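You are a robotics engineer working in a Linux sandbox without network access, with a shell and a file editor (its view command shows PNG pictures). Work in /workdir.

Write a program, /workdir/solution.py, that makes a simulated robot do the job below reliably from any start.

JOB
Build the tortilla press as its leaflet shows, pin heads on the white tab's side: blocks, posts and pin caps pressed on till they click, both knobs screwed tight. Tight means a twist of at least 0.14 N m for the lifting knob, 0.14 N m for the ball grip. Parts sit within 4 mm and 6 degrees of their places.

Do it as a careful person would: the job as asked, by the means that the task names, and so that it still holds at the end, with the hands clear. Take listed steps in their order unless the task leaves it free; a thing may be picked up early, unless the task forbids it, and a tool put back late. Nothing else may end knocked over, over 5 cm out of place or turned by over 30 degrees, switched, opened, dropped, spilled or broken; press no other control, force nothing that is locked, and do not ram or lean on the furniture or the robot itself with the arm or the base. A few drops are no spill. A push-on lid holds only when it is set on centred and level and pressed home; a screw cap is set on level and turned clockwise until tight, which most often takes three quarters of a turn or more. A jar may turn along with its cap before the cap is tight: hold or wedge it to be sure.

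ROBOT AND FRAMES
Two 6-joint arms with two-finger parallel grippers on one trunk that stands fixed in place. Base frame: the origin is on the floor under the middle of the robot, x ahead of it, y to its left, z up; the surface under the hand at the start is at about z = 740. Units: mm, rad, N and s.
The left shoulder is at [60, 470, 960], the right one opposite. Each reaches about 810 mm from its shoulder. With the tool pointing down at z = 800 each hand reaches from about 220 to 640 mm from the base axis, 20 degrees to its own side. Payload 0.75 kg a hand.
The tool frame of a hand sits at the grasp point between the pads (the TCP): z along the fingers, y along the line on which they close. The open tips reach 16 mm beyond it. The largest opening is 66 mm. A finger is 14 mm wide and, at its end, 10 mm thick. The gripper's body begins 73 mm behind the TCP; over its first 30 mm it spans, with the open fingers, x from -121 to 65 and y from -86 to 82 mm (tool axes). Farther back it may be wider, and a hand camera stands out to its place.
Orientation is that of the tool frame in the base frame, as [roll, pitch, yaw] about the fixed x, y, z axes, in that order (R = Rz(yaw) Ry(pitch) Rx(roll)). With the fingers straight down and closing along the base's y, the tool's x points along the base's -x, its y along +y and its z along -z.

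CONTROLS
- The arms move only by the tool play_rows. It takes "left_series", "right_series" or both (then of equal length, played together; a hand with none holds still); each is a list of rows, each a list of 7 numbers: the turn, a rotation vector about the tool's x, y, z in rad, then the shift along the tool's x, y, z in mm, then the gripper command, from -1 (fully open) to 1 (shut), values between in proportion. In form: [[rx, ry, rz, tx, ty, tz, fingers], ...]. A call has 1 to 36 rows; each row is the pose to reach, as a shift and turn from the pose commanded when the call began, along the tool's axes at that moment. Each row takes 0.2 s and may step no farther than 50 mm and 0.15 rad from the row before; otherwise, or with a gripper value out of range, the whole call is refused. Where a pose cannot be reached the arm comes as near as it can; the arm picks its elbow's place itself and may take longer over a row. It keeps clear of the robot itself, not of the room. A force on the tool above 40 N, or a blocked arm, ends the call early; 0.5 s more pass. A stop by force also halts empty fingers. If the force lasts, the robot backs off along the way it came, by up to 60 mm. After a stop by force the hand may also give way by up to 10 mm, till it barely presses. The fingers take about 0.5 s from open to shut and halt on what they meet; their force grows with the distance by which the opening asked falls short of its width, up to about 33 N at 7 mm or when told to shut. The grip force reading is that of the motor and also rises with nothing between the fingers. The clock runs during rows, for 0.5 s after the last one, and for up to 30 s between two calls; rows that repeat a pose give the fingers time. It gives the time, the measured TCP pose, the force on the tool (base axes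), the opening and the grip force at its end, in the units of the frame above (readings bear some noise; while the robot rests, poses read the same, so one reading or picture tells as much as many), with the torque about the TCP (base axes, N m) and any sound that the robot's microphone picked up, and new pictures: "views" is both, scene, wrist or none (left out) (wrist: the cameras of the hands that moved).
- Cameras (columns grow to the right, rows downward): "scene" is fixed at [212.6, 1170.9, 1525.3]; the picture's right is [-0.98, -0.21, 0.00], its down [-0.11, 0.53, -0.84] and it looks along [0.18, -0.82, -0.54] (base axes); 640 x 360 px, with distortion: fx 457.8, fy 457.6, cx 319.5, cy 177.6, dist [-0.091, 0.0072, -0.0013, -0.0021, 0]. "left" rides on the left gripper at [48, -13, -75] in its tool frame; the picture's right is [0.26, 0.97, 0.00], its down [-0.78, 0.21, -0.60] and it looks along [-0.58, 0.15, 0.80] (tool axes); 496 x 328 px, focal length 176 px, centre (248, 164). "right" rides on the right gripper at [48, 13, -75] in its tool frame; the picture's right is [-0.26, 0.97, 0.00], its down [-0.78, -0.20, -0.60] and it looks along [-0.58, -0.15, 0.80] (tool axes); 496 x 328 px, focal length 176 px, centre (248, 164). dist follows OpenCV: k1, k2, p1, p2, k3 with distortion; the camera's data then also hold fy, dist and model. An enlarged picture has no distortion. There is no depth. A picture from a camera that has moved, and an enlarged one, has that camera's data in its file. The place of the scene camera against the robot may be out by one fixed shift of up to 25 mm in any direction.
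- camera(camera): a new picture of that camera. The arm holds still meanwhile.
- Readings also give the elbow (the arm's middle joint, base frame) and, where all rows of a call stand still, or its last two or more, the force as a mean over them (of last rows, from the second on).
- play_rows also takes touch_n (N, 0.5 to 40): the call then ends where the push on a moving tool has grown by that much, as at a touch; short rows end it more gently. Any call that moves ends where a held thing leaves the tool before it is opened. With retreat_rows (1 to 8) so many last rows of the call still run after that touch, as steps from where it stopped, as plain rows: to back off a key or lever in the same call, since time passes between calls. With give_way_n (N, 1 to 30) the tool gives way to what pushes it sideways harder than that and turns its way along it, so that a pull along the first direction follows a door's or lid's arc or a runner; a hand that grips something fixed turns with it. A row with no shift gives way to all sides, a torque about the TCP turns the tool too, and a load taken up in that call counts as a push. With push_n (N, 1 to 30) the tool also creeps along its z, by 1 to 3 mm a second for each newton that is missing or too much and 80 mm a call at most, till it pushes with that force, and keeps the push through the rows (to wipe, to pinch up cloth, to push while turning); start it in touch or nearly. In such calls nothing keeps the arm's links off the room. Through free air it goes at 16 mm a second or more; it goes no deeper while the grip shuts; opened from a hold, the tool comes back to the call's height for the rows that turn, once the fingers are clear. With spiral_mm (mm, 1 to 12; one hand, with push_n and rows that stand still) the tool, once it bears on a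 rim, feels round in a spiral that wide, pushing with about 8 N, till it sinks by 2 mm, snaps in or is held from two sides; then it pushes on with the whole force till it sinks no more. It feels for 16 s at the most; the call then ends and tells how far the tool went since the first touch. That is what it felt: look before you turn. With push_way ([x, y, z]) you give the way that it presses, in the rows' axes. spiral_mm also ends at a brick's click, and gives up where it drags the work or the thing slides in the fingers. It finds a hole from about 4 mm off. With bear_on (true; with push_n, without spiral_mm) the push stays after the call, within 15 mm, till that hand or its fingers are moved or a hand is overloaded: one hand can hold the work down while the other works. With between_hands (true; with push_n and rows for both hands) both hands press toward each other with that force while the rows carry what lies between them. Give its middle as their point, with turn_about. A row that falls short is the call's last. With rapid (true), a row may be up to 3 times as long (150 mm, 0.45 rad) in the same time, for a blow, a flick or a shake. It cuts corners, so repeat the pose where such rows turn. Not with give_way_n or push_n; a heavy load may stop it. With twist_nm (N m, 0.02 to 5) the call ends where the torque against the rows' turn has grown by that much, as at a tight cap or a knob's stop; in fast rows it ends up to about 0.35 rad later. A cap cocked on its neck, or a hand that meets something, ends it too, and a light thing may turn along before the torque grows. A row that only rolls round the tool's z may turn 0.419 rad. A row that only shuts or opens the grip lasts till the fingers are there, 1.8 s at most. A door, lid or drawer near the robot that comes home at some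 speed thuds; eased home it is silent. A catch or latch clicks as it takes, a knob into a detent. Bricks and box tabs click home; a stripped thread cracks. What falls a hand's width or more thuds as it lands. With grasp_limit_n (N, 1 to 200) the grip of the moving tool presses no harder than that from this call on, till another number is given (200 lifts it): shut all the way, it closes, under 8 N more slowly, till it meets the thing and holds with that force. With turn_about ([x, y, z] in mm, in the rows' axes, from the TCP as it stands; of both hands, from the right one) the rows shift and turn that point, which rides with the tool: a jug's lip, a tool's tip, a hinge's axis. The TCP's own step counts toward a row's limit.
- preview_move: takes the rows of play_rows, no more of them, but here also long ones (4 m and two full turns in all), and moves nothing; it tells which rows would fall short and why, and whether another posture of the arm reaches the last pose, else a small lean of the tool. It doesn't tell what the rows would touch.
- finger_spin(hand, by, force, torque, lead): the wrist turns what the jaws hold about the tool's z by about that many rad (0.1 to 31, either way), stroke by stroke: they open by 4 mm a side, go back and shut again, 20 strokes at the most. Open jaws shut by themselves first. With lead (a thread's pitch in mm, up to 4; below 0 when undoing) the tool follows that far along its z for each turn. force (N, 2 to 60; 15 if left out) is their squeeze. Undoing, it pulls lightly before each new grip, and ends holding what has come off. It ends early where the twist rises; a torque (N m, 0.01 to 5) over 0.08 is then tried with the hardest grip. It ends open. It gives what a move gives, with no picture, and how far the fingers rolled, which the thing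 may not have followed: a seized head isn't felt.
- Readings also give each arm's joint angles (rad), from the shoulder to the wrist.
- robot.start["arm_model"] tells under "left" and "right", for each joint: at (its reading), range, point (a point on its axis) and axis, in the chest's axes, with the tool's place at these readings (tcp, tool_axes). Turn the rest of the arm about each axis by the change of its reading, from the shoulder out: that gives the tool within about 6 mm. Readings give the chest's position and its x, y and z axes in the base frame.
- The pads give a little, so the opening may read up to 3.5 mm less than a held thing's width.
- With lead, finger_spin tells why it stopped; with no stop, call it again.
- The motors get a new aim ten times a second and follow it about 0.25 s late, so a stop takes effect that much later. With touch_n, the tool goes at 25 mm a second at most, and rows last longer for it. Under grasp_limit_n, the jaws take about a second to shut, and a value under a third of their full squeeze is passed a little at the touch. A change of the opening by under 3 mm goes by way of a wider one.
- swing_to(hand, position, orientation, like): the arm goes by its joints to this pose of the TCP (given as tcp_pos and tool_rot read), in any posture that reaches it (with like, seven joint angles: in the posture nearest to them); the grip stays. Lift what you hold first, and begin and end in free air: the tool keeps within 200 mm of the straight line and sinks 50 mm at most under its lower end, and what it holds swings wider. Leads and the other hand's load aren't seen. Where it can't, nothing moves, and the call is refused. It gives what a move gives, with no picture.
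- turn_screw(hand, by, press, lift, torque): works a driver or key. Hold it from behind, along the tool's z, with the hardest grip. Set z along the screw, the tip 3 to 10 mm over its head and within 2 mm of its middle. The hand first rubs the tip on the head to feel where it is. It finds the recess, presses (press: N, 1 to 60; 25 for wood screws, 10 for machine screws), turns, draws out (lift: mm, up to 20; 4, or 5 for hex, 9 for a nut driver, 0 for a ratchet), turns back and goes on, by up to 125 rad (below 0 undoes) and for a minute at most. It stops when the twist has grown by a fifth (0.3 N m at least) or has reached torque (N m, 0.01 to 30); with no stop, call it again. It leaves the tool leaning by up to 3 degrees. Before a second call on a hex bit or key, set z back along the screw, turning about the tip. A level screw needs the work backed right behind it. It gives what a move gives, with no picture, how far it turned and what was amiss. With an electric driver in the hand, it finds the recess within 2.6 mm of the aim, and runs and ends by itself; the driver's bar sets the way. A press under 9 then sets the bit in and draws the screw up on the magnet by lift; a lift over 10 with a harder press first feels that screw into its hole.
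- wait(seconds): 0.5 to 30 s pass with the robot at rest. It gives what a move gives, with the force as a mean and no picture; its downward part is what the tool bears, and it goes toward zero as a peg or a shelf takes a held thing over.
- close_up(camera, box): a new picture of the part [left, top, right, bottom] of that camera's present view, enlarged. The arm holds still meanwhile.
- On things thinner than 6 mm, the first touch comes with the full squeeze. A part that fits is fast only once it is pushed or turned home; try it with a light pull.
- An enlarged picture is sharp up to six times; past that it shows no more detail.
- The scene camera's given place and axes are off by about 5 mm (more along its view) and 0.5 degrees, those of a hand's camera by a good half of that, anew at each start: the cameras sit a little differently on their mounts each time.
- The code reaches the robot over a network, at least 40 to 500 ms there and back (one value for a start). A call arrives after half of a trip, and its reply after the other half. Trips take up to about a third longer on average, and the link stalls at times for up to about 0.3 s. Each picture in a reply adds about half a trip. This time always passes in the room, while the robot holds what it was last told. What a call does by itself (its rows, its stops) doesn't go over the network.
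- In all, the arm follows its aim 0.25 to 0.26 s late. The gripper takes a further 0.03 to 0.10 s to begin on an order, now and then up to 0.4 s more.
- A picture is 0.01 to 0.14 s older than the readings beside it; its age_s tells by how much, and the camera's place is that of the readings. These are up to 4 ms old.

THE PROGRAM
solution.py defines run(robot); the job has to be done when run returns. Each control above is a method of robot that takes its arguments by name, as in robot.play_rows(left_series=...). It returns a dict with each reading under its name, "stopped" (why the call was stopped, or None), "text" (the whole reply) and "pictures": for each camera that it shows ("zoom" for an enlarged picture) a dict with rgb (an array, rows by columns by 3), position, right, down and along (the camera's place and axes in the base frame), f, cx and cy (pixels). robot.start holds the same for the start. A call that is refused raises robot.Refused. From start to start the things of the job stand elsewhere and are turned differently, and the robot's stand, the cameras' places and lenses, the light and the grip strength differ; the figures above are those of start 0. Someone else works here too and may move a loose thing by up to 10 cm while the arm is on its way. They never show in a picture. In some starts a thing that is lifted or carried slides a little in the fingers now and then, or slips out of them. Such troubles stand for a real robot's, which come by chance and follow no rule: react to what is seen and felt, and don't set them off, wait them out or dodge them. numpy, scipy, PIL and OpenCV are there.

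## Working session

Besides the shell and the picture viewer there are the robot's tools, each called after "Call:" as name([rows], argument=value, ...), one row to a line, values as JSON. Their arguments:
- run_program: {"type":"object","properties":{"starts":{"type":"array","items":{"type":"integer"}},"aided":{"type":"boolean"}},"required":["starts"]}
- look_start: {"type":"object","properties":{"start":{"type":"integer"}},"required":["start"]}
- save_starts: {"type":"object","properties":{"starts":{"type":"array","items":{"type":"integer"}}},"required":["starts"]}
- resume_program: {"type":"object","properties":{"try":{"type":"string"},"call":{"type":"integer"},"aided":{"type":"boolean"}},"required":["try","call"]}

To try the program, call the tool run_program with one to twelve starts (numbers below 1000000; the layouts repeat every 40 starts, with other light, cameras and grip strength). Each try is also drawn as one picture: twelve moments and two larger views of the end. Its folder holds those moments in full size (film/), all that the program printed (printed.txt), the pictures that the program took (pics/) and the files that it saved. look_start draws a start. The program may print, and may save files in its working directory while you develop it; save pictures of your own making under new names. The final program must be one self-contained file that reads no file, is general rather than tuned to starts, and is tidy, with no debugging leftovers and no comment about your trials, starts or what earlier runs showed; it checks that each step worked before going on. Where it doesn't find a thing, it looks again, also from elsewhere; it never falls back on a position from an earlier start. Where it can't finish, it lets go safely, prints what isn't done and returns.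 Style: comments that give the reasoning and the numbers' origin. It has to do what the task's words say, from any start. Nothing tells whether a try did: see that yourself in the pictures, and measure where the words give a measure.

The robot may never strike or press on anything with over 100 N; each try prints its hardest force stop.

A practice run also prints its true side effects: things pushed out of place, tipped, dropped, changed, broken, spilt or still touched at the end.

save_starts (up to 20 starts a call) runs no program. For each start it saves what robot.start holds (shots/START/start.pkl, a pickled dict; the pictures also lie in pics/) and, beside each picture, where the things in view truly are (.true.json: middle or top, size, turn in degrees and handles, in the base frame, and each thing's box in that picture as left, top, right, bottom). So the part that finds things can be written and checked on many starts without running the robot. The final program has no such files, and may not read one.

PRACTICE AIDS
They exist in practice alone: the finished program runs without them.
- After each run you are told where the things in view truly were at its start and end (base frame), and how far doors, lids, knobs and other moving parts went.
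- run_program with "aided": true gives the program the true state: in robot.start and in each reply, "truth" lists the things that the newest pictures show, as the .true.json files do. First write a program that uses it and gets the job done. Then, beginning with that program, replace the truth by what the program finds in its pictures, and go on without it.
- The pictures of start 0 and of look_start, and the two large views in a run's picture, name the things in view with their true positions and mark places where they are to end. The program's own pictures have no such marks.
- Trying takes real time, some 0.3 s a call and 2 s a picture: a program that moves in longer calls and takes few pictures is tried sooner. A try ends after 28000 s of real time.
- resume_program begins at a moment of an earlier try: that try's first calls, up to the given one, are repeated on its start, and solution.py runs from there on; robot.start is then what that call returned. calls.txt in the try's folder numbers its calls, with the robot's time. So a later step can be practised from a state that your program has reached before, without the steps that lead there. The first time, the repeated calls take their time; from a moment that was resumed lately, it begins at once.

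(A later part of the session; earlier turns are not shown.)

```bash
cd /workdir; ls -la . src dev; wc -l src/*.py; cat solution.py
```

```text
.:
total 64
drwxr-xr-x 12 agent agent 4096 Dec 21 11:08 .
drwxr-xr-x 22 root  root  4096 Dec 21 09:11 ..
drwxr-xr-x  3 agent agent 4096 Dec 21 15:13 dev
drwxr-xr-x  5 agent agent 4096 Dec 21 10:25 keep_011_1
drwxr-xr-x  5 agent agent 4096 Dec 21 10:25 keep_011_2
drwxr-xr-x  5 agent agent 4096 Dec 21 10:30 keep_012_2
-rw-r--r--  1 agent agent  430 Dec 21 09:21 layouts.py
-rw-r--r--  1 agent agent  773 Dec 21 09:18 mont.py
drwxr-xr-x  2 agent agent 4096 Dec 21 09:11 pics
drwxr-xr-x 54 agent agent 4096 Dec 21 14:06 runs
drwxr-xr-x 22 agent agent 4096 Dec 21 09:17 shots
-rw-r--r--  1 agent agent  737 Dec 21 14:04 solution.py
drwxr-xr-x  2 agent agent 4096 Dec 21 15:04 src
drwxr-xr-x  3 agent agent 4096 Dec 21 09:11 start0
-rwxr-xr-x  1 agent agent  480 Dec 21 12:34 tr.sh
drwxr-xr-x  2 agent agent 4096 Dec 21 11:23 v

dev:
total 232
drwxr-xr-x  3 agent agent  4096 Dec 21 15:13 .
drwxr-xr-x 12 agent agent  4096 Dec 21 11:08 ..
drwxr-xr-x  2 agent agent  4096 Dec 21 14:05 __pycache__
-rw-r--r--  1 agent agent  1001 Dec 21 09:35 an1.py
-rw-r--r--  1 agent agent   973 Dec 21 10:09 an10.py
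-rw-r--r--  1 agent agent  2202 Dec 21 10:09 an11.py
-rw-r--r--  1 agent agent   965 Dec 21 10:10 an12.py
-rw-r--r--  1 agent agent  1060 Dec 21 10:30 an13.py
-rw-r--r--  1 agent agent   487 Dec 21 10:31 an14.py
-rw-r--r--  1 agent agent  1973 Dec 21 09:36 an2.py
-rw-r--r--  1 agent agent  1104 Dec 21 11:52 an20.py
-rw-r--r--  1 agent agent   819 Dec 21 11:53 an21.py
-rw-r--r--  1 agent agent   870 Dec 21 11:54 an22.py
-rw-r--r--  1 agent agent   495 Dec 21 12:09 an23.py
-rw-r--r--  1 agent agent  1582 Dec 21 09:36 an3.py
-rw-r--r--  1 agent agent   450 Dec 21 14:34 an30.py
-rw-r--r--  1 agent agent   732 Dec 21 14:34 an31.py
-rw-r--r--  1 agent agent   701 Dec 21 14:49 an32.py
-rw-r--r--  1 agent agent  2521 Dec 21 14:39 an33.py
-rw-r--r--  1 agent agent  1505 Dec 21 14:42 an34.py
-rw-r--r--  1 agent agent   551 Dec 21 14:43 an35.py
-rw-r--r--  1 agent agent   813 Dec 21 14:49 an36.py
-rw-r--r--  1 agent agent  1750 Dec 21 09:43 an4.py
-rw-r--r--  1 agent agent  1855 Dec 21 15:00 an40.py
-rw-r--r--  1 agent agent  1183 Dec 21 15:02 an41.py
-rw-r--r--  1 agent agent  1378 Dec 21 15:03 an42.py
-rw-r--r--  1 agent agent  1493 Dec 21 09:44 an5.py
-rw-r--r--  1 agent agent  1972 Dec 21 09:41 an6.py
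-rw-r--r--  1 agent agent   516 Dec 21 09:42 an7.py
-rw-r--r--  1 agent agent  1410 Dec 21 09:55 an8.py
-rw-r--r--  1 agent agent  1553 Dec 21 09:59 an9.py
-rw-r--r--  1 agent agent   629 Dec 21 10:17 dry.py
-rw-r--r--  1 agent agent  1526 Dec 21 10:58 dry2.py
-rw-r--r--  1 agent agent  1162 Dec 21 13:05 dry3.py
-rw-r--r--  1 agent agent   567 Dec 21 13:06 dry4.py
-rw-r--r--  1 agent agent  1677 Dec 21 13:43 dry5.py
-rw-r--r--  1 agent agent   333 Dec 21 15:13 ed.py
-rw-r--r--  1 agent agent  4098 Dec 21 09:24 ex.py
-rw-r--r--  1 agent agent  4392 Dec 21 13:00 exp026.py
-rw-r--r--  1 agent agent 11891 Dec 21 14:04 harness.py
-rw-r--r--  1 agent agent   398 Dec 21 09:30 load.py
-rw-r--r--  1 agent agent  2879 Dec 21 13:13 mock.py
-rw-r--r--  1 agent agent  1533 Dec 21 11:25 refit.py
-rw-r--r--  1 agent agent  3423 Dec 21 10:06 shp.py
-rw-r--r--  1 agent agent  1536 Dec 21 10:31 shp2.py
-rw-r--r--  1 agent agent  2324 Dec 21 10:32 shp3.py
-rw-r--r--  1 agent agent  1206 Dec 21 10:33 shp4.py
-rw-r--r--  1 agent agent  1109 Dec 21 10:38 shp5.py
-rw-r--r--  1 agent agent  2989 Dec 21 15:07 surv.py
-rw-r--r--  1 agent agent   904 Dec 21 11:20 t1.py
-rw-r--r--  1 agent agent   371 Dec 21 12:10 t2.py
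-rw-r--r--  1 agent agent   476 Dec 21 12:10 t3.py
-rw-r--r--  1 agent agent   840 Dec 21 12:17 t4.py
-rw-r--r--  1 agent agent  3248 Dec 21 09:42 vz.py

src:
total 160
drwxr-xr-x  2 agent agent  4096 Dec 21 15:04 .
drwxr-xr-x 12 agent agent  4096 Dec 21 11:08 ..
-rw-r--r--  1 agent agent  8968 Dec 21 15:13 a_geom.py
-rw-r--r--  1 agent agent  8344 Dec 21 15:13 b_parts.py
-rw-r--r--  1 agent agent 15221 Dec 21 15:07 c_vision.py
-rw-r--r--  1 agent agent  3798 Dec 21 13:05 d_belief.py
-rw-r--r--  1 agent agent 18378 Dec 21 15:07 e_arm.py
-rw-r--r--  1 agent agent  9540 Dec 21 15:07 f_world.py
-rw-r--r--  1 agent agent 21268 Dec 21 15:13 g_plan.py
-rw-r--r--  1 agent agent 15100 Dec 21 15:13 h_skills.py
-rw-r--r--  1 agent agent 14495 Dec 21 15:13 i_find.py
-rw-r--r--  1 agent agent 19321 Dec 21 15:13 k_job.py
   211 src/a_geom.py
   164 src/b_parts.py
   278 src/c_vision.py
    99 src/d_belief.py
   346 src/e_arm.py
   174 src/f_world.py
   346 src/g_plan.py
   317 src/h_skills.py
   241 src/i_find.py
   399 src/k_job.py
  2575 total
import sys; sys.path.insert(0,'/workdir/dev')
from harness import *
from prog import *
def run(robot):
    trace_all()
    J=Job(Proxy(robot)); w=S.world=J.world; cheat(w,start_no()%40); H=J.hands; base=J.base=w.all('base')[0]
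    collect(w)
    for a in w.arms: w.park(a)
    for a in w.arms[::-1]:
        H.go(a,w.viewpoints(a,np.array([400,100*a.sign,750]),260)[0][1]); w.find_fingers(a); w.see(a,base)
    for name,f,*a in J.steps():
        try: log('#### step',name); f(*a); log('clicked',w.link.clicked); snap(min(w.arms,key=lambda x:x.pose[2,3]),'end')
        except Exception as e:
            print(name,repr(e)); log(traceback.format_exc(limit=-3))
            for x in w.arms: snap(x,'fail')
            break
    finish()
```

```bash
cd /workdir; cat src/a_geom.py src/b_parts.py
```

```text
import collections
import copy
import functools
import itertools

import cv2
import numpy as np
from scipy.spatial import ConvexHull

# ----------------------------------------------------------------------------------------------
# Poses: 4 x 4 matrices, in mm and rad
# ----------------------------------------------------------------------------------------------
X, Y, Z = np.eye(3)
DEG = np.pi / 180


def unit(v):
    v = np.asarray(v, float)
    return v / np.maximum(np.linalg.norm(v, axis=-1, keepdims=True), 1e-12)


def rot(vector):
    return cv2.Rodrigues(np.asarray(vector, float))[0]


def rotvec(R):
    w = np.array([R[2, 1] - R[1, 2], R[0, 2] - R[2, 0], R[1, 0] - R[0, 1]]) / 2
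    sin, cos = np.linalg.norm(w), (np.trace(R[:3, :3]) - 1) / 2
    if cos < -0.99:
        return cv2.Rodrigues(np.ascontiguousarray(R[:3, :3]))[0].ravel()
    return w * (np.arctan2(sin, cos) / sin if sin > 1e-9 else 1.0)


def frame(R=None, p=(0, 0, 0)):
    T = np.eye(4)
    if R is not None:
        T[:3, :3] = R
    T[:3, 3] = p
    return T


def shift(x=0.0, y=0.0, z=0.0):
    return frame(None, (x, y, z))


def turn(vector):
    return frame(rot(vector))


def inv(T):
    return frame(T[:3, :3].T, -T[:3, :3].T @ T[:3, 3])


def apply(T, points):
    return np.asarray(points, float) @ T[:3, :3].T + T[:3, 3]


def moved(T, vector):
    """T shifted along the axes of the frame that it is given in."""
    return frame(T[:3, :3], T[:3, 3] + vector)


def square(R):
    u, _, vt = np.linalg.svd(np.asarray(R, float))
    return u @ vt


def between(A, B, share):
    return frame(A[:3, :3] @ rot(share * rotvec(A[:3, :3].T @ B[:3, :3])),
                 A[:3, 3] + share * (B[:3, 3] - A[:3, 3]))


def difference(A, B):
    """Shift and turn that take A to B, along the outer axes."""
    return np.r_[B[:3, 3] - A[:3, 3], rotvec(B[:3, :3] @ A[:3, :3].T)]


def wrap(angle, period=2 * np.pi):
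    return (angle + period / 2) % period - period / 2


def yaw_of(T):
    return np.arctan2(T[1, 0] - T[0, 1], T[0, 0] + T[1, 1])


# ----------------------------------------------------------------------------------------------
# Shapes: unions of convex pieces, with extra lines for holes and recesses
# ----------------------------------------------------------------------------------------------
class Piece:
    """The convex hull of some corners, grown by a radius that rounds its edges."""

    def __init__(self, corners, radius=0.0, colour=None, creases=True):
        corners = np.asarray(corners, float)
        hull = ConvexHull(corners)
        normals = hull.equations[:, :3]
        edges = []
        for face, (triangle, neighbours) in enumerate(zip(hull.simplices, hull.neighbors)):
            for k, other in enumerate(neighbours):
                if other > face and normals[face] @ normals[other] < 0.99999:
                    edges.append((triangle[k - 1], triangle[k - 2], face, other))
        a, b, first, second = np.array(edges).T
        self.corners, self.radius, self.colour, self.creases = corners[hull.vertices], radius, colour, creases
        self.starts, self.ends = corners[a], corners[b]
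        self.first, self.second = normals[first], normals[second]
        self.sharp = creases & (np.sum(self.first * self.second, 1) < 0.5)
        planes = np.unique(hull.equations.round(5) + 0.0, axis=0)
        self.normals, self.offsets = planes[:, :3], radius - planes[:, 3]
        self.low, self.high = corners.min(0) - radius, corners.max(0) + radius
        self.middle = (self.low + self.high) / 2
        self.reach = np.linalg.norm(corners - self.middle, axis=1).max() + radius

    def distance(self, points):
        """Distance outside the piece (a lower bound beside its edges), negative inside."""
        return (points @ self.normals.T - self.offsets).max(-1)

    def hides(self, points, eye, grow):
        """Whether the line of sight from each point to the eye runs through the piece."""
        room = self.offsets + grow - points @ self.normals.T
        rate = (eye - points) @ self.normals.T
        with np.errstate(divide="ignore", invalid="ignore"):
            at = room / rate
        enters = np.where(rate < 0, at, 0).max(1).clip(0)
        leaves = np.where(rate >= 0, at, 1).min(1).clip(None, 1)
        return enters < leaves


def box(x, y, z, radius=0.0, colour=None, creases=True):
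    spans = [(low + radius, high - radius) for low, high in (x, y, z)]
    return Piece(list(itertools.product(*spans)), radius, colour, creases)


def ring(radius, count=32, first=0.0, last=2 * np.pi):
    angles = np.linspace(first, last, count + 1)
    return radius * np.c_[np.cos(angles), np.sin(angles), np.zeros(count + 1)]


def lathe(profile, place=np.eye(4), colour=None, sides=24, radius=0.0, creases=True):
    """A body of revolution about the z of place, from (radius, z) pairs."""
    # 1.006: a polygon of 24 sides is on average that much narrower than its circle.
    corners = np.vstack([ring(1.006 * r, sides)[:-1] + z * Z for r, z in profile])
    return Piece(apply(place, corners), radius, colour, creases)


class Shape:
    def __init__(self, pieces, lines=(), margin=-0.3, true_from=-np.inf):
        """lines: (points of a polyline, normal of the face that it is drawn on).
        margin: how far round itself it spoils the edges of things behind it.
        true_from: the z from which on its edges are those of the real thing."""
        self.pieces, self.lines, self.margin, self.true_from = list(pieces), list(lines), margin, true_from
        self.corners = np.vstack([piece.corners for piece in self.pieces])
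        self.middle = (self.corners.min(0) + self.corners.max(0)) / 2
        self.reach = np.linalg.norm(self.corners - self.middle, axis=1).max()

    def joined(self, other, pose):
        """This shape with another one fixed to it."""
        pieces = [Piece(apply(pose, piece.corners), piece.radius, piece.colour, piece.creases) for piece in other.pieces]
        lines = [(apply(pose, points), pose[:3, :3] @ normal) for points, normal in other.lines]
        return Shape(self.pieces + pieces, self.lines + lines)

    def distance(self, points, enough=40.0):
        """The least distance of some points from the shape, or enough."""
        for piece in self.pieces:
            near = ((points > piece.low - enough) & (points < piece.high + enough)).all(1)
            if near.any():
                enough = min(enough, piece.distance(points[near]).min())
        return enough

    def skin(self):
        """Points along all edges, for checks of clearance; closer together on small pieces."""
        points = []
        for piece in self.pieces:
            for start, end in zip(piece.starts, piece.ends):
                count = int(np.linalg.norm(end - start) / np.clip(piece.reach / 8, 5, 12)) + 2
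                points.append(np.linspace(start, end, count))
        points = np.vstack(points)
        return points[np.unique(np.round(points / 2.5), axis=0, return_index=True)[1]]

    def hides(self, points, eye, owners=-1):
        """Which points the shape hides from an eye. No piece hides the points that it owns."""
        hidden = np.zeros(len(points), bool)
        ways = unit(points - eye)
        for index, piece in enumerate(self.pieces):
            near = np.linalg.norm(np.cross(ways, piece.middle - eye), axis=1) < piece.reach + self.margin + 1
            near &= ~hidden & (owners != index)
            if near.any():
                hidden[near] = piece.hides(points[near], eye, self.margin)
        return hidden

    def edges(self, eye):
        """The edges that face an eye: starts, ends, the way out of the outline (0 for an inner
        edge) and the index of the piece (-1 for a drawn line)."""
        found = []
        for index, piece in enumerate(self.pieces):
            sight = eye - piece.starts
            a, b = np.sum(piece.first * sight, 1), np.sum(piece.second * sight, 1)
            outline = (a > 0) != (b > 0)
            # An inner edge beside a face seen at a grazing angle merges with the outline.
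            inner = piece.sharp & (np.minimum(a, b) > 0.1 * np.linalg.norm(sight, axis=1))
            take = outline | inner
            starts, ends = piece.starts[take], piece.ends[take]
            mean = unit(piece.first[take] + piece.second[take])
            out = unit(np.cross(ends - starts, sight[take]))
            out *= np.where(np.sum(out * mean, 1) < 0, -1, 1)[:, None] * outline[take, None]
            lift = piece.radius * np.where(outline[take, None], out, mean)
            found.append((starts + lift, ends + lift, out, np.full(len(out), index)))
        for points, normal in self.lines:
            if unit(eye - points[0]) @ normal > 0.15:
                count = len(points) - 1
                found.append((points[:-1], points[1:], np.zeros((count, 3)), np.full(count, -1)))
        return [np.concatenate(column) for column in zip(*found)]
# ----------------------------------------------------------------------------------------------
# The kit. Sizes are measured from close pictures of the parts. All parts that stand have their
# origin in the middle of their foot; on the press, x runs from the hinge to the posts and the
# white tab lies towards -y. Pins and caps have z along the way in which the pins go in.
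# ----------------------------------------------------------------------------------------------
TABLE = 740.0
ACROSS = turn(-np.pi / 2 * X)        # lays z along +y
HALF_TURN = turn(np.pi * Z)
DOWN = np.diag([-1.0, 1.0, -1.0])    # a tool that points down and closes along y
FEET = 2.0                           # the base's board stands this far above the table
DECK = 20.0                          # the base's top
DOWEL, STUD = 10.5, 11.5             # how far dowels and studs stand out
AXLE_X = 92.0                        # both pins lie this far from the middle
HINGE_ROW, POST_ROW = 30.0, 19.0     # the dowel rows' distances from the middle line
HINGE_HOLE, POST_HOLE = 12.0, 50.0   # the holes' heights in block and post
HEAD = 12.0                          # a pin head's length
PIN_LENGTH = {"long pin": 86.0, "short pin": 64.0}
PLATE_STUD, LEVER_STUD = np.array([40.3, -52.0, 18.0]), np.array([-97.5, 0.0, 20.0])
STUDS = {"knob": PLATE_STUD, "ball": LEVER_STUD}
THREAD, PITCH = 6.0, 1.0             # a knob slips onto its stud till it is 6 turns from home
LEVER_HOLE = 102.5
# Where the parts belong on the base. A cap sits 1 mm from the block or post.
UPRIGHT_SEATS = [(kind, shift(end * AXLE_X, side * row, DECK))
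                 for kind, end, row in (("block", -1, HINGE_ROW), ("post", 1, POST_ROW)) for side in (1, -1)]
DISC_SEAT, PLATE_SEAT, LEVER_SEAT = shift(z=17), shift(z=22), shift(AXLE_X - LEVER_HOLE, 0, 60)
PIN_SEATS = {"long pin": shift(-AXLE_X, -HINGE_ROW - 8, DECK + HINGE_HOLE) @ ACROSS,
             "short pin": shift(AXLE_X, -POST_ROW - 8, DECK + POST_HOLE) @ ACROSS}
CAP_SEATS = {kind: PIN_SEATS[kind] @ shift(z=length - 9) for kind, length in PIN_LENGTH.items()}


def cross_hole(x, z, half_width, radius=4.85):
    return [(apply(shift(x, side * half_width, z) @ ACROSS, ring(radius, 16)), side * Y) for side in (1, -1)]


def slab(outline, half_width, radius, colour):
    """An outline of (x, z) pairs, drawn out along y."""
    return Piece([(x, side * (half_width - radius), z) for x, z in outline for side in (1, -1)], radius, colour)


def arc(x, z, radius, first, last):
    return [(x + a, z + b) for a, b, _ in ring(radius, 8, first * DEG, last * DEG)]


def stud(foot):
    return lathe([(3, -1), (3, STUD)], shift(*foot), "steel", 12, creases=False)


def base_shape():
    dowels = [lathe([(3, -1), (3, 8.4), (1.8, DOWEL)], shift(end * AXLE_X + along, side * row, DECK), "dowel", 12,
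                    creases=False)
              for end, row in ((-1, HINGE_ROW), (1, POST_ROW)) for side in (1, -1) for along in (12, -12)]
    return Shape([box((-115, 115), (-75, 75), (0, DECK), 1, "dark")] + dowels)


def upright_shape(height, hole):
    return Shape([box((-20, 20), (-8, 8), (0, height), 1.2, "oak")], cross_hole(0, hole, 8))


def disc_shape():
    return Shape([lathe([(64, 0), (64, 4)], colour="white", sides=48), box((-11, 11), (-95, -62), (0, 3.6), 0, "white"),
                  box((-11, 11), (-96.5, -81.3), (0, 22), 1.5, "white")])


def plate_shape():
    tongue = slab(arc(-AXLE_X, 10, 9, 90, 270) + [(-68, 1), (-68, 19)], 21, 0, "dark")
    return Shape([box((-69.3, 69.3), (-70, 70), (0, 18), 1, "dark"), box((-40, 40), (-15, 15), (17.5, 38), 1, "oak"),
                  tongue, stud(PLATE_STUD)], cross_hole(-AXLE_X, 10, 21))


def lever_shape():
    bar = slab(arc(LEVER_HOLE, 10, 9, -90, 90) + [(-111.5, 1), (-111.5, 19)], 10, 1, "oak")
    return Shape([bar, stud(LEVER_STUD)], cross_hole(LEVER_HOLE, 10, 10))


def pin_shape(length):
    """Bright steel mirrors what is round it, so it has no colour to go by."""
    return Shape([lathe([(8, -HEAD), (8.5, 0.5 - HEAD), (8.5, -0.5), (8, 0)], creases=False),
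                  lathe([(4, -1), (4, length - 2), (2.7, length)], sides=16, creases=False)],
                 [(ring(8.2, 24) - HEAD * Z, -Z), (ring(8.2, 24), Z)])


def cap_shape():
    return Shape([lathe([(7, 0), (8, 1), (8, 14), (7, 15)], colour="red")],
                 [(ring(4.6, 16), -Z), (ring(7, 24), -Z), (ring(7, 24) + 15 * Z, Z)])


def knob_shape():
    return Shape([lathe([(12.35, 0), (12.35, 18.7), (11.15, 20)], colour="black")], [(ring(11.2, 24) + 20 * Z, Z)])


def ball_shape():
    ball = [(15 * np.sin(a), 24.5 - 15 * np.cos(a)) for a in np.linspace(0.4, np.pi - 0.01, 12)]
    return Shape([lathe(ball, colour="green", creases=False), lathe([(9, 0), (9, 14)], colour="green")])


def rest_shape():
    bars = [box((-68, 0), (y - 3.75, y + 3.75), (5, 17), 0.5, "wood") for y in (-25.8, 12.3)]
    return Shape([box((-68, 68), (-55, 55), (0, 6), 1, "wood"), box((2, 68), (-7.5, 8), (5, 12.5), 0.5, "wood")] + bars)


def finger_pieces(gap):
    """The fingers' outline, fitted to pictures from the hands' own cameras. Each row is a cross
    section: z, x from and to, inner and outer face beyond the opening."""
    blade = [(16, -2, 8, 0, 2), (-20, -14.7, 15, 3.5, 19), (-60, -29, 23, 7.5, 38)]
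    root = [(-22, -15, 17, 5, 18), (-50, -30, 30, 9, 32), (-73, -32, 32, 9, 45)]
    return [Piece([(x, side * (gap / 2 + y), z) for z, *spans in sections for x in spans[:2] for y in spans[2:]],
                  colour="black", creases=False) for sections in (blade, root) for side in (1, -1)]


@functools.lru_cache(None)
def fingers(gap):
    return Shape(finger_pieces(gap), margin=0.8, true_from=-8)


# Behind the fingers: the rail, the hand's camera, the box on the hand's back, and the wrist.
HAND_BODY = [box((-35, 35), (-86, 86), (-108, -73)), box((35, 68), (-28, 28), (-105, -68)),
             box((-121, -35), (-26, 26), (-152, -92)), box((-38, 38), (-38, 38), (-235, -108))]


@functools.lru_cache(None)
def hand(gap):
    pads = [box((-7, 7), sorted([side * gap / 2, side * (gap / 2 + 10)]), (-8, 16)) for side in (1, -1)]
    return Shape(finger_pieces(gap) + pads + HAND_BODY, margin=3)


@functools.lru_cache(None)
def palm(gap):
    """All but the fingertips, with the space between the fingers: what stands there gets caught."""
    web = [(x, side * (gap / 2 + y), z) for z, half, y in ((-26, 17, 22), (-73, 32, 45))
           for x in (half, -half) for side in (1, -1)]
    return Shape([Piece(web)] + HAND_BODY)


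SHAPES = {"base": base_shape(), "block": upright_shape(26, HINGE_HOLE), "post": upright_shape(65, POST_HOLE),
          "disc": disc_shape(), "plate": plate_shape(), "lever": lever_shape(), "cap": cap_shape(),
          "knob": knob_shape(), "ball": ball_shape(), "rest": rest_shape(),
          **{kind: pin_shape(length) for kind, length in PIN_LENGTH.items()}}
# In N, from the parts' sizes; the soft arm sinks by 2.5 mm for each.
WEIGHTS = {"plate": 3.0, "disc": 0.6, "lever": 0.6, "long pin": 0.5, "short pin": 0.4, "post": 0.3}
ROUND = ("knob", "ball", "cap", *PIN_LENGTH)


def lays_of(kind):
    """The ways in which a part can lie on the table, with its middle over the origin. The first is
    the usual one. A pin rests on its head and its tip, a fallen ball on its neck's rim."""
    tips = {"block": [0 * X, 90 * X, 90 * Y, 180 * X], "post": [0 * X, 90 * X, 90 * Y, 180 * X],
            "knob": [0 * X, 90 * X, 180 * X], "ball": [0 * X, 75.5 * X], "cap": [-90 * X, 0 * X, 180 * X],
            "long pin": [-93 * X], "short pin": [-94 * X]}.get(kind, [0 * X])
    shape, lays = SHAPES[kind], []
    for R in map(rot, np.array(tips) * DEG):
        lowest = min((piece.corners @ R[2]).min() - piece.radius for piece in shape.pieces)
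        lays.append(frame(R, (*-(R @ shape.middle)[:2], TABLE + FEET * (kind == "base") - lowest)))
    return lays


LAYS = {kind: lays_of(kind) for kind in SHAPES}


def likenesses(kind, pose):
    """The poses in which a part looks the same. A round one that lies has the first with its x level."""
    if kind in ROUND and abs(pose[2, 2]) < 0.9:
        pose = pose @ turn(np.arctan2(pose[2, 0], -pose[2, 1]) * Z)
    count = 24 if kind in ROUND else 2 if kind in ("block", "post") else 1
    return pose @ np.array([turn(2 * np.pi * k / count * Z) for k in range(count)])
```

```bash
cd /workdir; cat src/c_vision.py src/d_belief.py
```

```text
# ----------------------------------------------------------------------------------------------
# Fitting shapes to the edges in pictures
# ----------------------------------------------------------------------------------------------
# Brightness and two colour differences. The colours count double: shadows and wood grain are
# mostly steps in brightness, the outlines of the parts are steps in colour too.
OPPONENT = np.array([[0.33, 0.34, 0.33], [1.6, -1.6, 0.0], [0.8, 0.8, -1.6]], np.float32)

# The materials as Gaussians over (log R/G, log G/B, log G), with the table's own colour moved to
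# TABLE_TINT: name, mean, standard deviations, correlations (first with second, first with third,
# second with third).
TABLE_TINT = np.array([0.19, 0.28])
MATERIALS = [
    ("table", (0.19, 0.28, 5.08), (0.03, 0.05, 0.25), (0.6, -0.4, -0.3)),
    ("dark", (0.34, 0.21, 4.3), (0.08, 0.11, 0.35), (0.85, 0.0, 0.0)),
    ("oak", (0.39, 0.50, 4.65), (0.08, 0.12, 0.35), (0.7, -0.4, -0.3)),
    ("white", (0.04, 0.03, 5.3), (0.04, 0.05, 0.25), (0.5, 0.0, 0.0)),
    ("grey", (0.03, -0.02, 4.6), (0.08, 0.10, 0.4), (0.7, 0.0, 0.0)),
    ("black", (0.03, -0.02, 3.5), (0.11, 0.13, 0.4), (0.6, 0.0, 0.0)),
    ("green", (-0.55, 0.42, 4.4), (0.22, 0.14, 0.4), (-0.5, 0.0, 0.0)),
    ("red", (1.05, 0.05, 3.9), (0.25, 0.10, 0.4), (0.3, -0.5, 0.0)),
]
# What each kind of piece may look like.
LOOKS = {"dark": ("dark",), "oak": ("oak",), "dowel": ("table", "oak"), "white": ("white", "grey"),
         "steel": ("white", "grey", "black"), "black": ("black", "grey"), "green": ("green",),
         "red": ("red",), "wood": ("dark", "oak"), "table": ("table",)}


def log_colours(rgb):
    logs = np.log(np.asarray(rgb, np.float32) + 6)
    return np.stack([logs[..., 0] - logs[..., 1], logs[..., 1] - logs[..., 2], logs[..., 1]], -1)


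def table_tint(rgb):
    """The colour cast of a camera, from the table's colour in a wide picture (mean shift)."""
    values, mode = log_colours(rgb[::3, ::3]).reshape(-1, 3), np.r_[TABLE_TINT, 5.1]
    for width in (1.6, 1.2, 1.0, 1.0, 1.0):
        weights = np.exp(-0.5 * (((values - mode) / (width * np.array([0.05, 0.08, 0.3]))) ** 2).sum(1))
        mode = weights @ values / (weights.sum() + 1e-9)
    return mode[:2] - TABLE_TINT


class Picture:
    def __init__(self, data, tint=(0.0, 0.0)):
        self.rgb = np.asarray(data["rgb"], np.uint8)
        self.height, self.width = self.rgb.shape[:2]
        self.f, self.centre = data["f"], np.array([data["cx"], data["cy"]]) - 0.5
        self.read = frame(square(np.array([data["right"], data["down"], data["along"]]).T),
                          data["position"])
        smooth = cv2.GaussianBlur(self.rgb.astype(np.float32), (0, 0), 0.6)
        self.colours = smooth @ OPPONENT.T
        self.logs = log_colours(smooth) - np.float32([*tint, 0])
        self.steps, self.odds = None, None

    def looks(self, kind):
        """For each pixel the chance that it shows this kind of piece."""
        if self.odds is None:
            odds = {}
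            for name, mean, deviations, (ab, ac, bc) in MATERIALS:
                cover = np.outer(deviations, deviations) * [[1, ab, ac], [ab, 1, bc], [ac, bc, 1]]
                whiten = np.linalg.inv(np.linalg.cholesky(cover)).astype(np.float32)
                far = (((self.logs - np.float32(mean)) @ whiten.T) ** 2) @ np.ones(3, np.float32)
                # Student's t with 9 degrees of freedom: shadows and glare lie far out.
                odds[name] = odds.get(name, 0) + np.linalg.det(whiten) / (1 + far / 9) ** 6
            total = sum(odds.values()) + np.float32(0.02)
            self.odds = {look: sum(odds[name] for name in names) / total for look, names in LOOKS.items()}
        return self.odds[kind]

    def project(self, points):
        return self.f * points[..., :2] / np.maximum(points[..., 2:], 1.0) + self.centre

    def rays(self, pixels):
        flat = (np.asarray(pixels, float) - self.centre) / self.f
        return np.concatenate([flat, np.ones_like(flat[..., :1])], -1)

    def inside(self, pixels, margin=0):
        return ((pixels >= margin) & (pixels <= np.array([self.width, self.height]) - 1 - margin)).all(-1)

    def sample(self, image, pixels):
        flat = pixels.reshape(len(pixels), -1, 2).astype(np.float32)
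        values = cv2.remap(image, flat, None, cv2.INTER_LINEAR, borderMode=cv2.BORDER_REPLICATE)
        return values.reshape(pixels.shape[:-1] + image.shape[2:])

    def step_maps(self):
        """For 8 directions: how strong a step across that direction each pixel shows (0 to 1)."""
        if self.steps is None:
            smooth = cv2.GaussianBlur(self.colours, (0, 0), 0.7)
            level = cv2.GaussianBlur(smooth[..., 0], (0, 0), 2.0)[..., None] + 20
            du = cv2.Sobel(smooth, cv2.CV_32F, 1, 0, scale=1 / 8) / level
            dv = cv2.Sobel(smooth, cv2.CV_32F, 0, 1, scale=1 / 8) / level
            uu, uv, vv = (du * du).sum(-1), (du * dv).sum(-1), (dv * dv).sum(-1)
            self.steps = np.zeros((8,) + uu.shape, np.float32)
            for k in range(8):
                c, s = np.cos(k * np.pi / 8), np.sin(k * np.pi / 8)
                across = c * c * uu + 2 * c * s * uv + s * s * vv
                along = uu + vv - across
                strength = np.sqrt(np.maximum(across - 4 * along, 0))
                self.steps[k] = cv2.dilate(strength / (strength + 0.04), np.ones((3, 3)))
        return self.steps

    def find_steps(self, pixels, normals, kinds, span):
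        """The four best steps within span pixels across each point: offsets, appeal and strengths.
        On an outline, a step appeals in full only where the piece's colour ends at it."""
        offsets = np.arange(-span - 2, span + 3)
        tangents = normals[:, ::-1] * [1, -1]
        grid = (pixels[:, None, None] + offsets[:, None, None] * normals[:, None, None]
                + np.array([-1.5, 0, 1.5])[:, None] * tangents[:, None, None])
        profile = self.sample(self.colours, grid).mean(2)
        slope = np.linalg.norm(profile[:, 2:] - profile[:, :-2], axis=-1) / 2
        before, peak, after = slope[:, :-2], slope[:, 1:-1], slope[:, 2:]
        level = (profile[:, :-4, 0] + profile[:, 4:, 0]) / 2 + 20
        strength = np.where((peak > before) & (peak >= after), peak / level, 0)
        at = offsets[2:-2] + np.clip((after - before) / (2 * (2 * peak - before - after) + 1e-6), -0.5, 0.5)
        strength = strength ** 2 / (strength ** 2 + 0.035 ** 2)
        appeal = strength.copy()
        for kind in set(kinds) - {""}:
            which = kinds == kind
            own = self.sample(self.looks(kind), grid[which]).mean(2)
            appeal[which] *= 0.2 + 0.8 * np.clip(1.5 * (own[:, :-4] - own[:, 4:]), 0, 1)
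            strength[which] *= 0.6 + 0.4 * np.clip(2 * own[:, :-4], 0, 1)
        best = np.argsort(-appeal, 1)[:, :4]
        return [np.take_along_axis(values, best, 1) for values in (at, appeal, strength)]


class Outline:
    """Points along the visible edges of a shape in one picture."""

    def __init__(self, picture, shape, pose, blockers=(), spacing=4.0, most=400):
        """pose and the blockers' poses are given in the camera's frame."""
        eye = inv(pose)[:3, 3]
        starts, ends, out, piece = shape.edges(eye)
        a, b = apply(pose, starts), apply(pose, ends)
        length = np.linalg.norm(picture.project(a) - picture.project(b), axis=1)
        length = np.minimum(length, 3 * picture.width) * (np.maximum(a[:, 2], b[:, 2]) > 20)
        total = np.r_[0, np.cumsum(length)]
        along = np.arange(spacing / 2, total[-1], spacing)
        edge = np.searchsorted(total, along, "right") - 1
        share = (along - total[edge]) / length[edge]
        points = starts[edge] + share[:, None] * (ends - starts)[edge]
        seen = apply(pose, points)
        keep = np.flatnonzero((seen[:, 2] > 20) & picture.inside(picture.project(seen), 4)
                              & (points[:, 2] > shape.true_from))
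        keep = keep[~shape.hides(points[keep], eye, piece[edge[keep]])]
        for other, other_pose in blockers:
            back = inv(other_pose)
            keep = keep[~other.hides(apply(back, seen[keep]), back[:3, 3])]
        self.in_view = len(keep) / max(len(along), 1)
        if len(keep) > most:
            spacing *= len(keep) / most
            keep = keep[np.linspace(0, len(keep) - 1, most).astype(int)]
        edge = edge[keep]
        self.scale = picture.f / seen[keep, 2]
        # Neighbouring points err alike: 32 pixels or 12 mm of an edge are worth one reading.
        self.worth = spacing / np.maximum(32, 12 * self.scale)
        self.picture, self.points, self.piece = picture, points[keep], piece[edge]
        self.ways, self.out = unit(ends - starts)[edge], out[edge]
        self.pixels = picture.project(seen[keep])
        tangents = unit(picture.project(apply(pose, self.points + 0.1 * self.ways)) - self.pixels)
        self.normals = tangents[:, ::-1] * [1, -1]
        outward = picture.project(apply(pose, self.points + 0.1 * self.out)) - self.pixels
        self.normals *= np.where(np.sum(outward * self.normals, 1) < 0, -1, 1)[:, None]
        self.outer = self.out.any(1)
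        self.kinds = np.where(self.outer, np.array([p.colour or "" for p in shape.pieces])[self.piece], "")

    def best_shift(self, reach):
        """The shift in pixels, up to reach, that lays the outline best on the picture's steps."""
        maps = self.picture.step_maps()
        bins = np.round(np.arctan2(self.normals[:, 1], self.normals[:, 0]) / (np.pi / 8)).astype(int) % 8
        rim, size = reach + 4, 2 * reach + 1
        padded = np.pad(maps, ((0, 0), (rim, rim), (rim, rim)), constant_values=0.2)
        own = {kind: np.pad(self.picture.looks(kind), rim, mode="edge") for kind in set(self.kinds) - {""}}

        def window(image, pixel):
            u, v = np.round(pixel).astype(int) + 4
            return image[v:v + size, u:u + size]

        score = np.zeros((size, size), np.float32)
        for k, pixel, normal, kind in zip(bins, self.pixels, self.normals, self.kinds):
            if kind:
                ends = window(own[kind], pixel - 3 * normal) - window(own[kind], pixel + 3 * normal)
                score += window(padded[k], pixel) * (0.2 + 0.8 * np.maximum(ends, 0))
            else:
                score += 0.4 * window(padded[k], pixel)
        score = cv2.GaussianBlur(score, (0, 0), 1.0)
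        v, u = np.mgrid[-reach:reach + 1, -reach:reach + 1]
        best = np.argmax(score * (1 - 0.15 * (u * u + v * v) / reach ** 2))
        return np.array([u.flat[best], v.flat[best]], float)

    def rates(self, pose):
        """Pixels that each point moves in u and v for a shift and turn of the shape in its own axes."""
        seen = apply(pose, self.points)
        slope = np.zeros((len(seen), 2, 3))
        slope[:, 0, 0] = slope[:, 1, 1] = 1
        slope[:, :, 2] = -seen[:, :2] / seen[:, 2:]
        slope = (slope * (self.picture.f / seen[:, 2])[:, None, None]) @ pose[:3, :3]
        return np.concatenate([slope, np.cross(self.points[:, None], slope)], 2)


def nudged(pose, step):
    return pose @ frame(rot(step[3:]), step[:3])


def own_difference(A, B):
    D = inv(A) @ B
    return np.r_[D[:3, 3], rotvec(D)]


class Fit:
    """The pose of a shape in the camera's frame, from pictures taken at one place.

    spread is the covariance of the guess, as a shift and turn in the shape's own axes.
    support is the share of the visible outline that found its edge, details the same without the
    shape's main piece."""

    def __init__(self, pictures, shape, guess, spread, blockers=(), start=None):
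        self.pose = guess if start is None else start
        self.support, self.details, self.count, self.spread = 0.0, 0.0, 0, spread
        weight = np.linalg.inv(spread)
        widest = sorted(pictures, key=lambda picture: picture.f)[:1]
        if start is None:
            self.slide(widest[0], shape, spread, blockers)
        for used, span, widths in ((widest, 20, (12, 8, 5)), (pictures, 9, (4, 2.5, 1.5)),
                                   (pictures, 4, (1.5, 1.0, 0.8))):
            self.outlines = [Outline(picture, shape, self.pose, blockers) for picture in used]
            self.outlines = [outline for outline in self.outlines if len(outline.points)]
            self.count = sum(len(outline.points) for outline in self.outlines)
            if self.count < 8:
                self.support = 0.0
                continue
            found = [o.picture.find_steps(o.pixels, o.normals, o.kinds, span) for o in self.outlines]
            offsets, appeal, strengths = (np.vstack(column) for column in zip(*found))
            rates = np.vstack([np.einsum("nk,nkj->nj", o.normals, o.rates(self.pose)) for o in self.outlines])
            trust = np.concatenate([np.where(o.outer, 1.0, 0.5) * o.worth for o in self.outlines])
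            scale = np.concatenate([o.scale for o in self.outlines])
            prior, step = own_difference(guess, self.pose), np.zeros(6)
            for width in np.repeat(widths, 3):
                # The shapes themselves are good to about 0.1 mm.
                error = np.hypot(0.5 * width, 0.1 * scale)
                misses = (offsets - (rates @ step)[:, None]) / error[:, None]
                odds = appeal * np.exp(-0.5 * (misses / 2) ** 2)
                shares = odds / (odds.sum(1, keepdims=True) + 0.1)
                worth = trust / error ** 2
                information = (rates.T * (shares.sum(1) * worth)) @ rates + weight
                step = np.linalg.solve(information, rates.T @ ((shares * offsets).sum(1) * worth) - weight @ prior)
            self.pose, self.spread = nudged(self.pose, step), np.linalg.inv(information)
            self.hits = (strengths * np.exp(-0.5 * (misses / 3) ** 2)).max(1)
            self.support = float(np.average(self.hits, weights=trust))
            minor = np.concatenate([o.piece != 0 for o in self.outlines])
            self.details = self.hits[minor].sum() / (minor.sum() + 2)
        off = own_difference(guess, self.pose)
        self.surprise = float(np.sqrt(off @ weight @ off))

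    def slide(self, picture, shape, spread, blockers):
        """A first, wide search: the outline slides over the picture as a whole."""
        outline = Outline(picture, shape, self.pose, blockers, most=200)
        if len(outline.points) < 8:
            return
        rates = outline.rates(self.pose).mean(0)
        pixel_spread = rates @ spread @ rates.T
        reach = int(np.clip(3 * np.sqrt(np.linalg.eigvalsh(pixel_spread)[-1]), 4, 90))
        gain = spread @ rates.T @ np.linalg.inv(pixel_spread + 0.01 * np.eye(2))
        self.pose = nudged(self.pose, gain @ outline.best_shift(reach))


def carry(T):
    """Takes a small shift and turn of one frame to that of a frame which stands at T in it."""
    R, p = T[:3, :3], T[:3, 3]
    A = np.zeros((6, 6))
    A[:3, :3] = A[3:, 3:] = R.T
    A[:3, 3:] = R.T @ np.cross(np.eye(3), p).T
    return A


def carried(spread, T):
    return carry(T) @ spread @ carry(T).T


def spread_of(shifts, degrees):
    return np.diag(np.r_[np.ones(3) * shifts, np.ones(3) * degrees * DEG] ** 2)
# ----------------------------------------------------------------------------------------------
# What is known: a Kalman filter over the arms' errors and the poses of all things
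# ----------------------------------------------------------------------------------------------
class Belief:
    """The unknowns come in sixes. Each six belongs to an Offset, which holds its best value."""
    SIZE = 6 * 32

    def __init__(self):
        self.cover, self.offsets = np.zeros((self.SIZE, self.SIZE)), []

    def spread(self, rates):
        return rates @ self.cover @ rates.T

    def settle(self, rates, before, change, after):
        """Something that depends on the unknowns by these rates was known with the covariance
        before. A measurement changed it, and left the covariance after."""
        gain = self.cover @ rates.T @ np.linalg.inv(before)
        for offset, step in zip(self.offsets, (gain @ change).reshape(-1, 6)):
            offset.nudge(step)
        cover = self.cover - gain @ (before - after) @ gain.T
        self.cover = (cover + cover.T) / 2

    def observe(self, rates, miss, errors):
        before = self.spread(rates) + np.diag(np.square(errors))
        self.settle(rates, before, np.asarray(miss, float), 0 * before)


class Offset:
    """Six unknowns: a pose, or a value for each joint."""

    def __init__(self, belief, value, spread):
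        self.belief, self.slot = belief, slice(6 * len(belief.offsets), 6 * len(belief.offsets) + 6)
        belief.offsets.append(self)
        self.rates = np.eye(belief.SIZE)[self.slot]
        self.reset(value, spread)

    def nudge(self, step):
        self.value = nudged(self.value, step) if self.value.ndim == 2 else self.value + step

    def loosen(self, spread, keep=1.0):
        self.belief.cover[self.slot] *= keep
        self.belief.cover[:, self.slot] *= keep
        self.belief.cover[self.slot, self.slot] += spread

    def reset(self, value, spread):
        self.value = np.array(value, float)
        self.loosen(spread, keep=0.0)

    def follow(self, value, rates):
        """From now on it stands for something that depends on the unknowns by these rates."""
        change = np.eye(self.belief.SIZE)
        change[self.slot] = rates
        self.value, self.belief.cover = value, change @ self.belief.cover @ change.T

    def upon(self, pose, rates):
        return pose @ self.value, carry(self.value) @ rates + self.rates


def relative(outer, inner):
    """One (pose, rates) pair as seen from another."""
    pose = inv(outer[0]) @ inner[0]
    return pose, inner[1] - carry(pose) @ outer[1]


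ROOM = (np.eye(4), np.zeros((6, Belief.SIZE)))


class Thing:
    """A part. It rides on its holder: an arm, another part, or nothing."""

    def __init__(self, belief, kind, pose, spread):
        self.kind, self.holder, self.place = kind, None, Offset(belief, pose, spread)

    def shape(self):
        return SHAPES[self.kind]

    @property
    def pose(self):
        return self.place.value if self.holder is None else self.holder.pose @ self.place.value

    @property
    def root(self):
        return self.holder.root if isinstance(self.holder, Thing) else self

    @property
    def middle(self):
        return apply(self.pose, self.shape.middle)

    def known(self):
        return self.place.upon(*(ROOM if self.holder is None else self.holder.known()))

    def ride_on(self, holder):
        self.place.follow(*relative(ROOM if holder is None else holder.known(), self.known()))
        self.holder = holder

    def loosen(self, shifts, degrees):
        """It may have moved by so much, about its middle and along the room's axes."""
        self.place.loosen(carried(spread_of(shifts, degrees), inv(shift(*self.middle)) @ self.pose))
```

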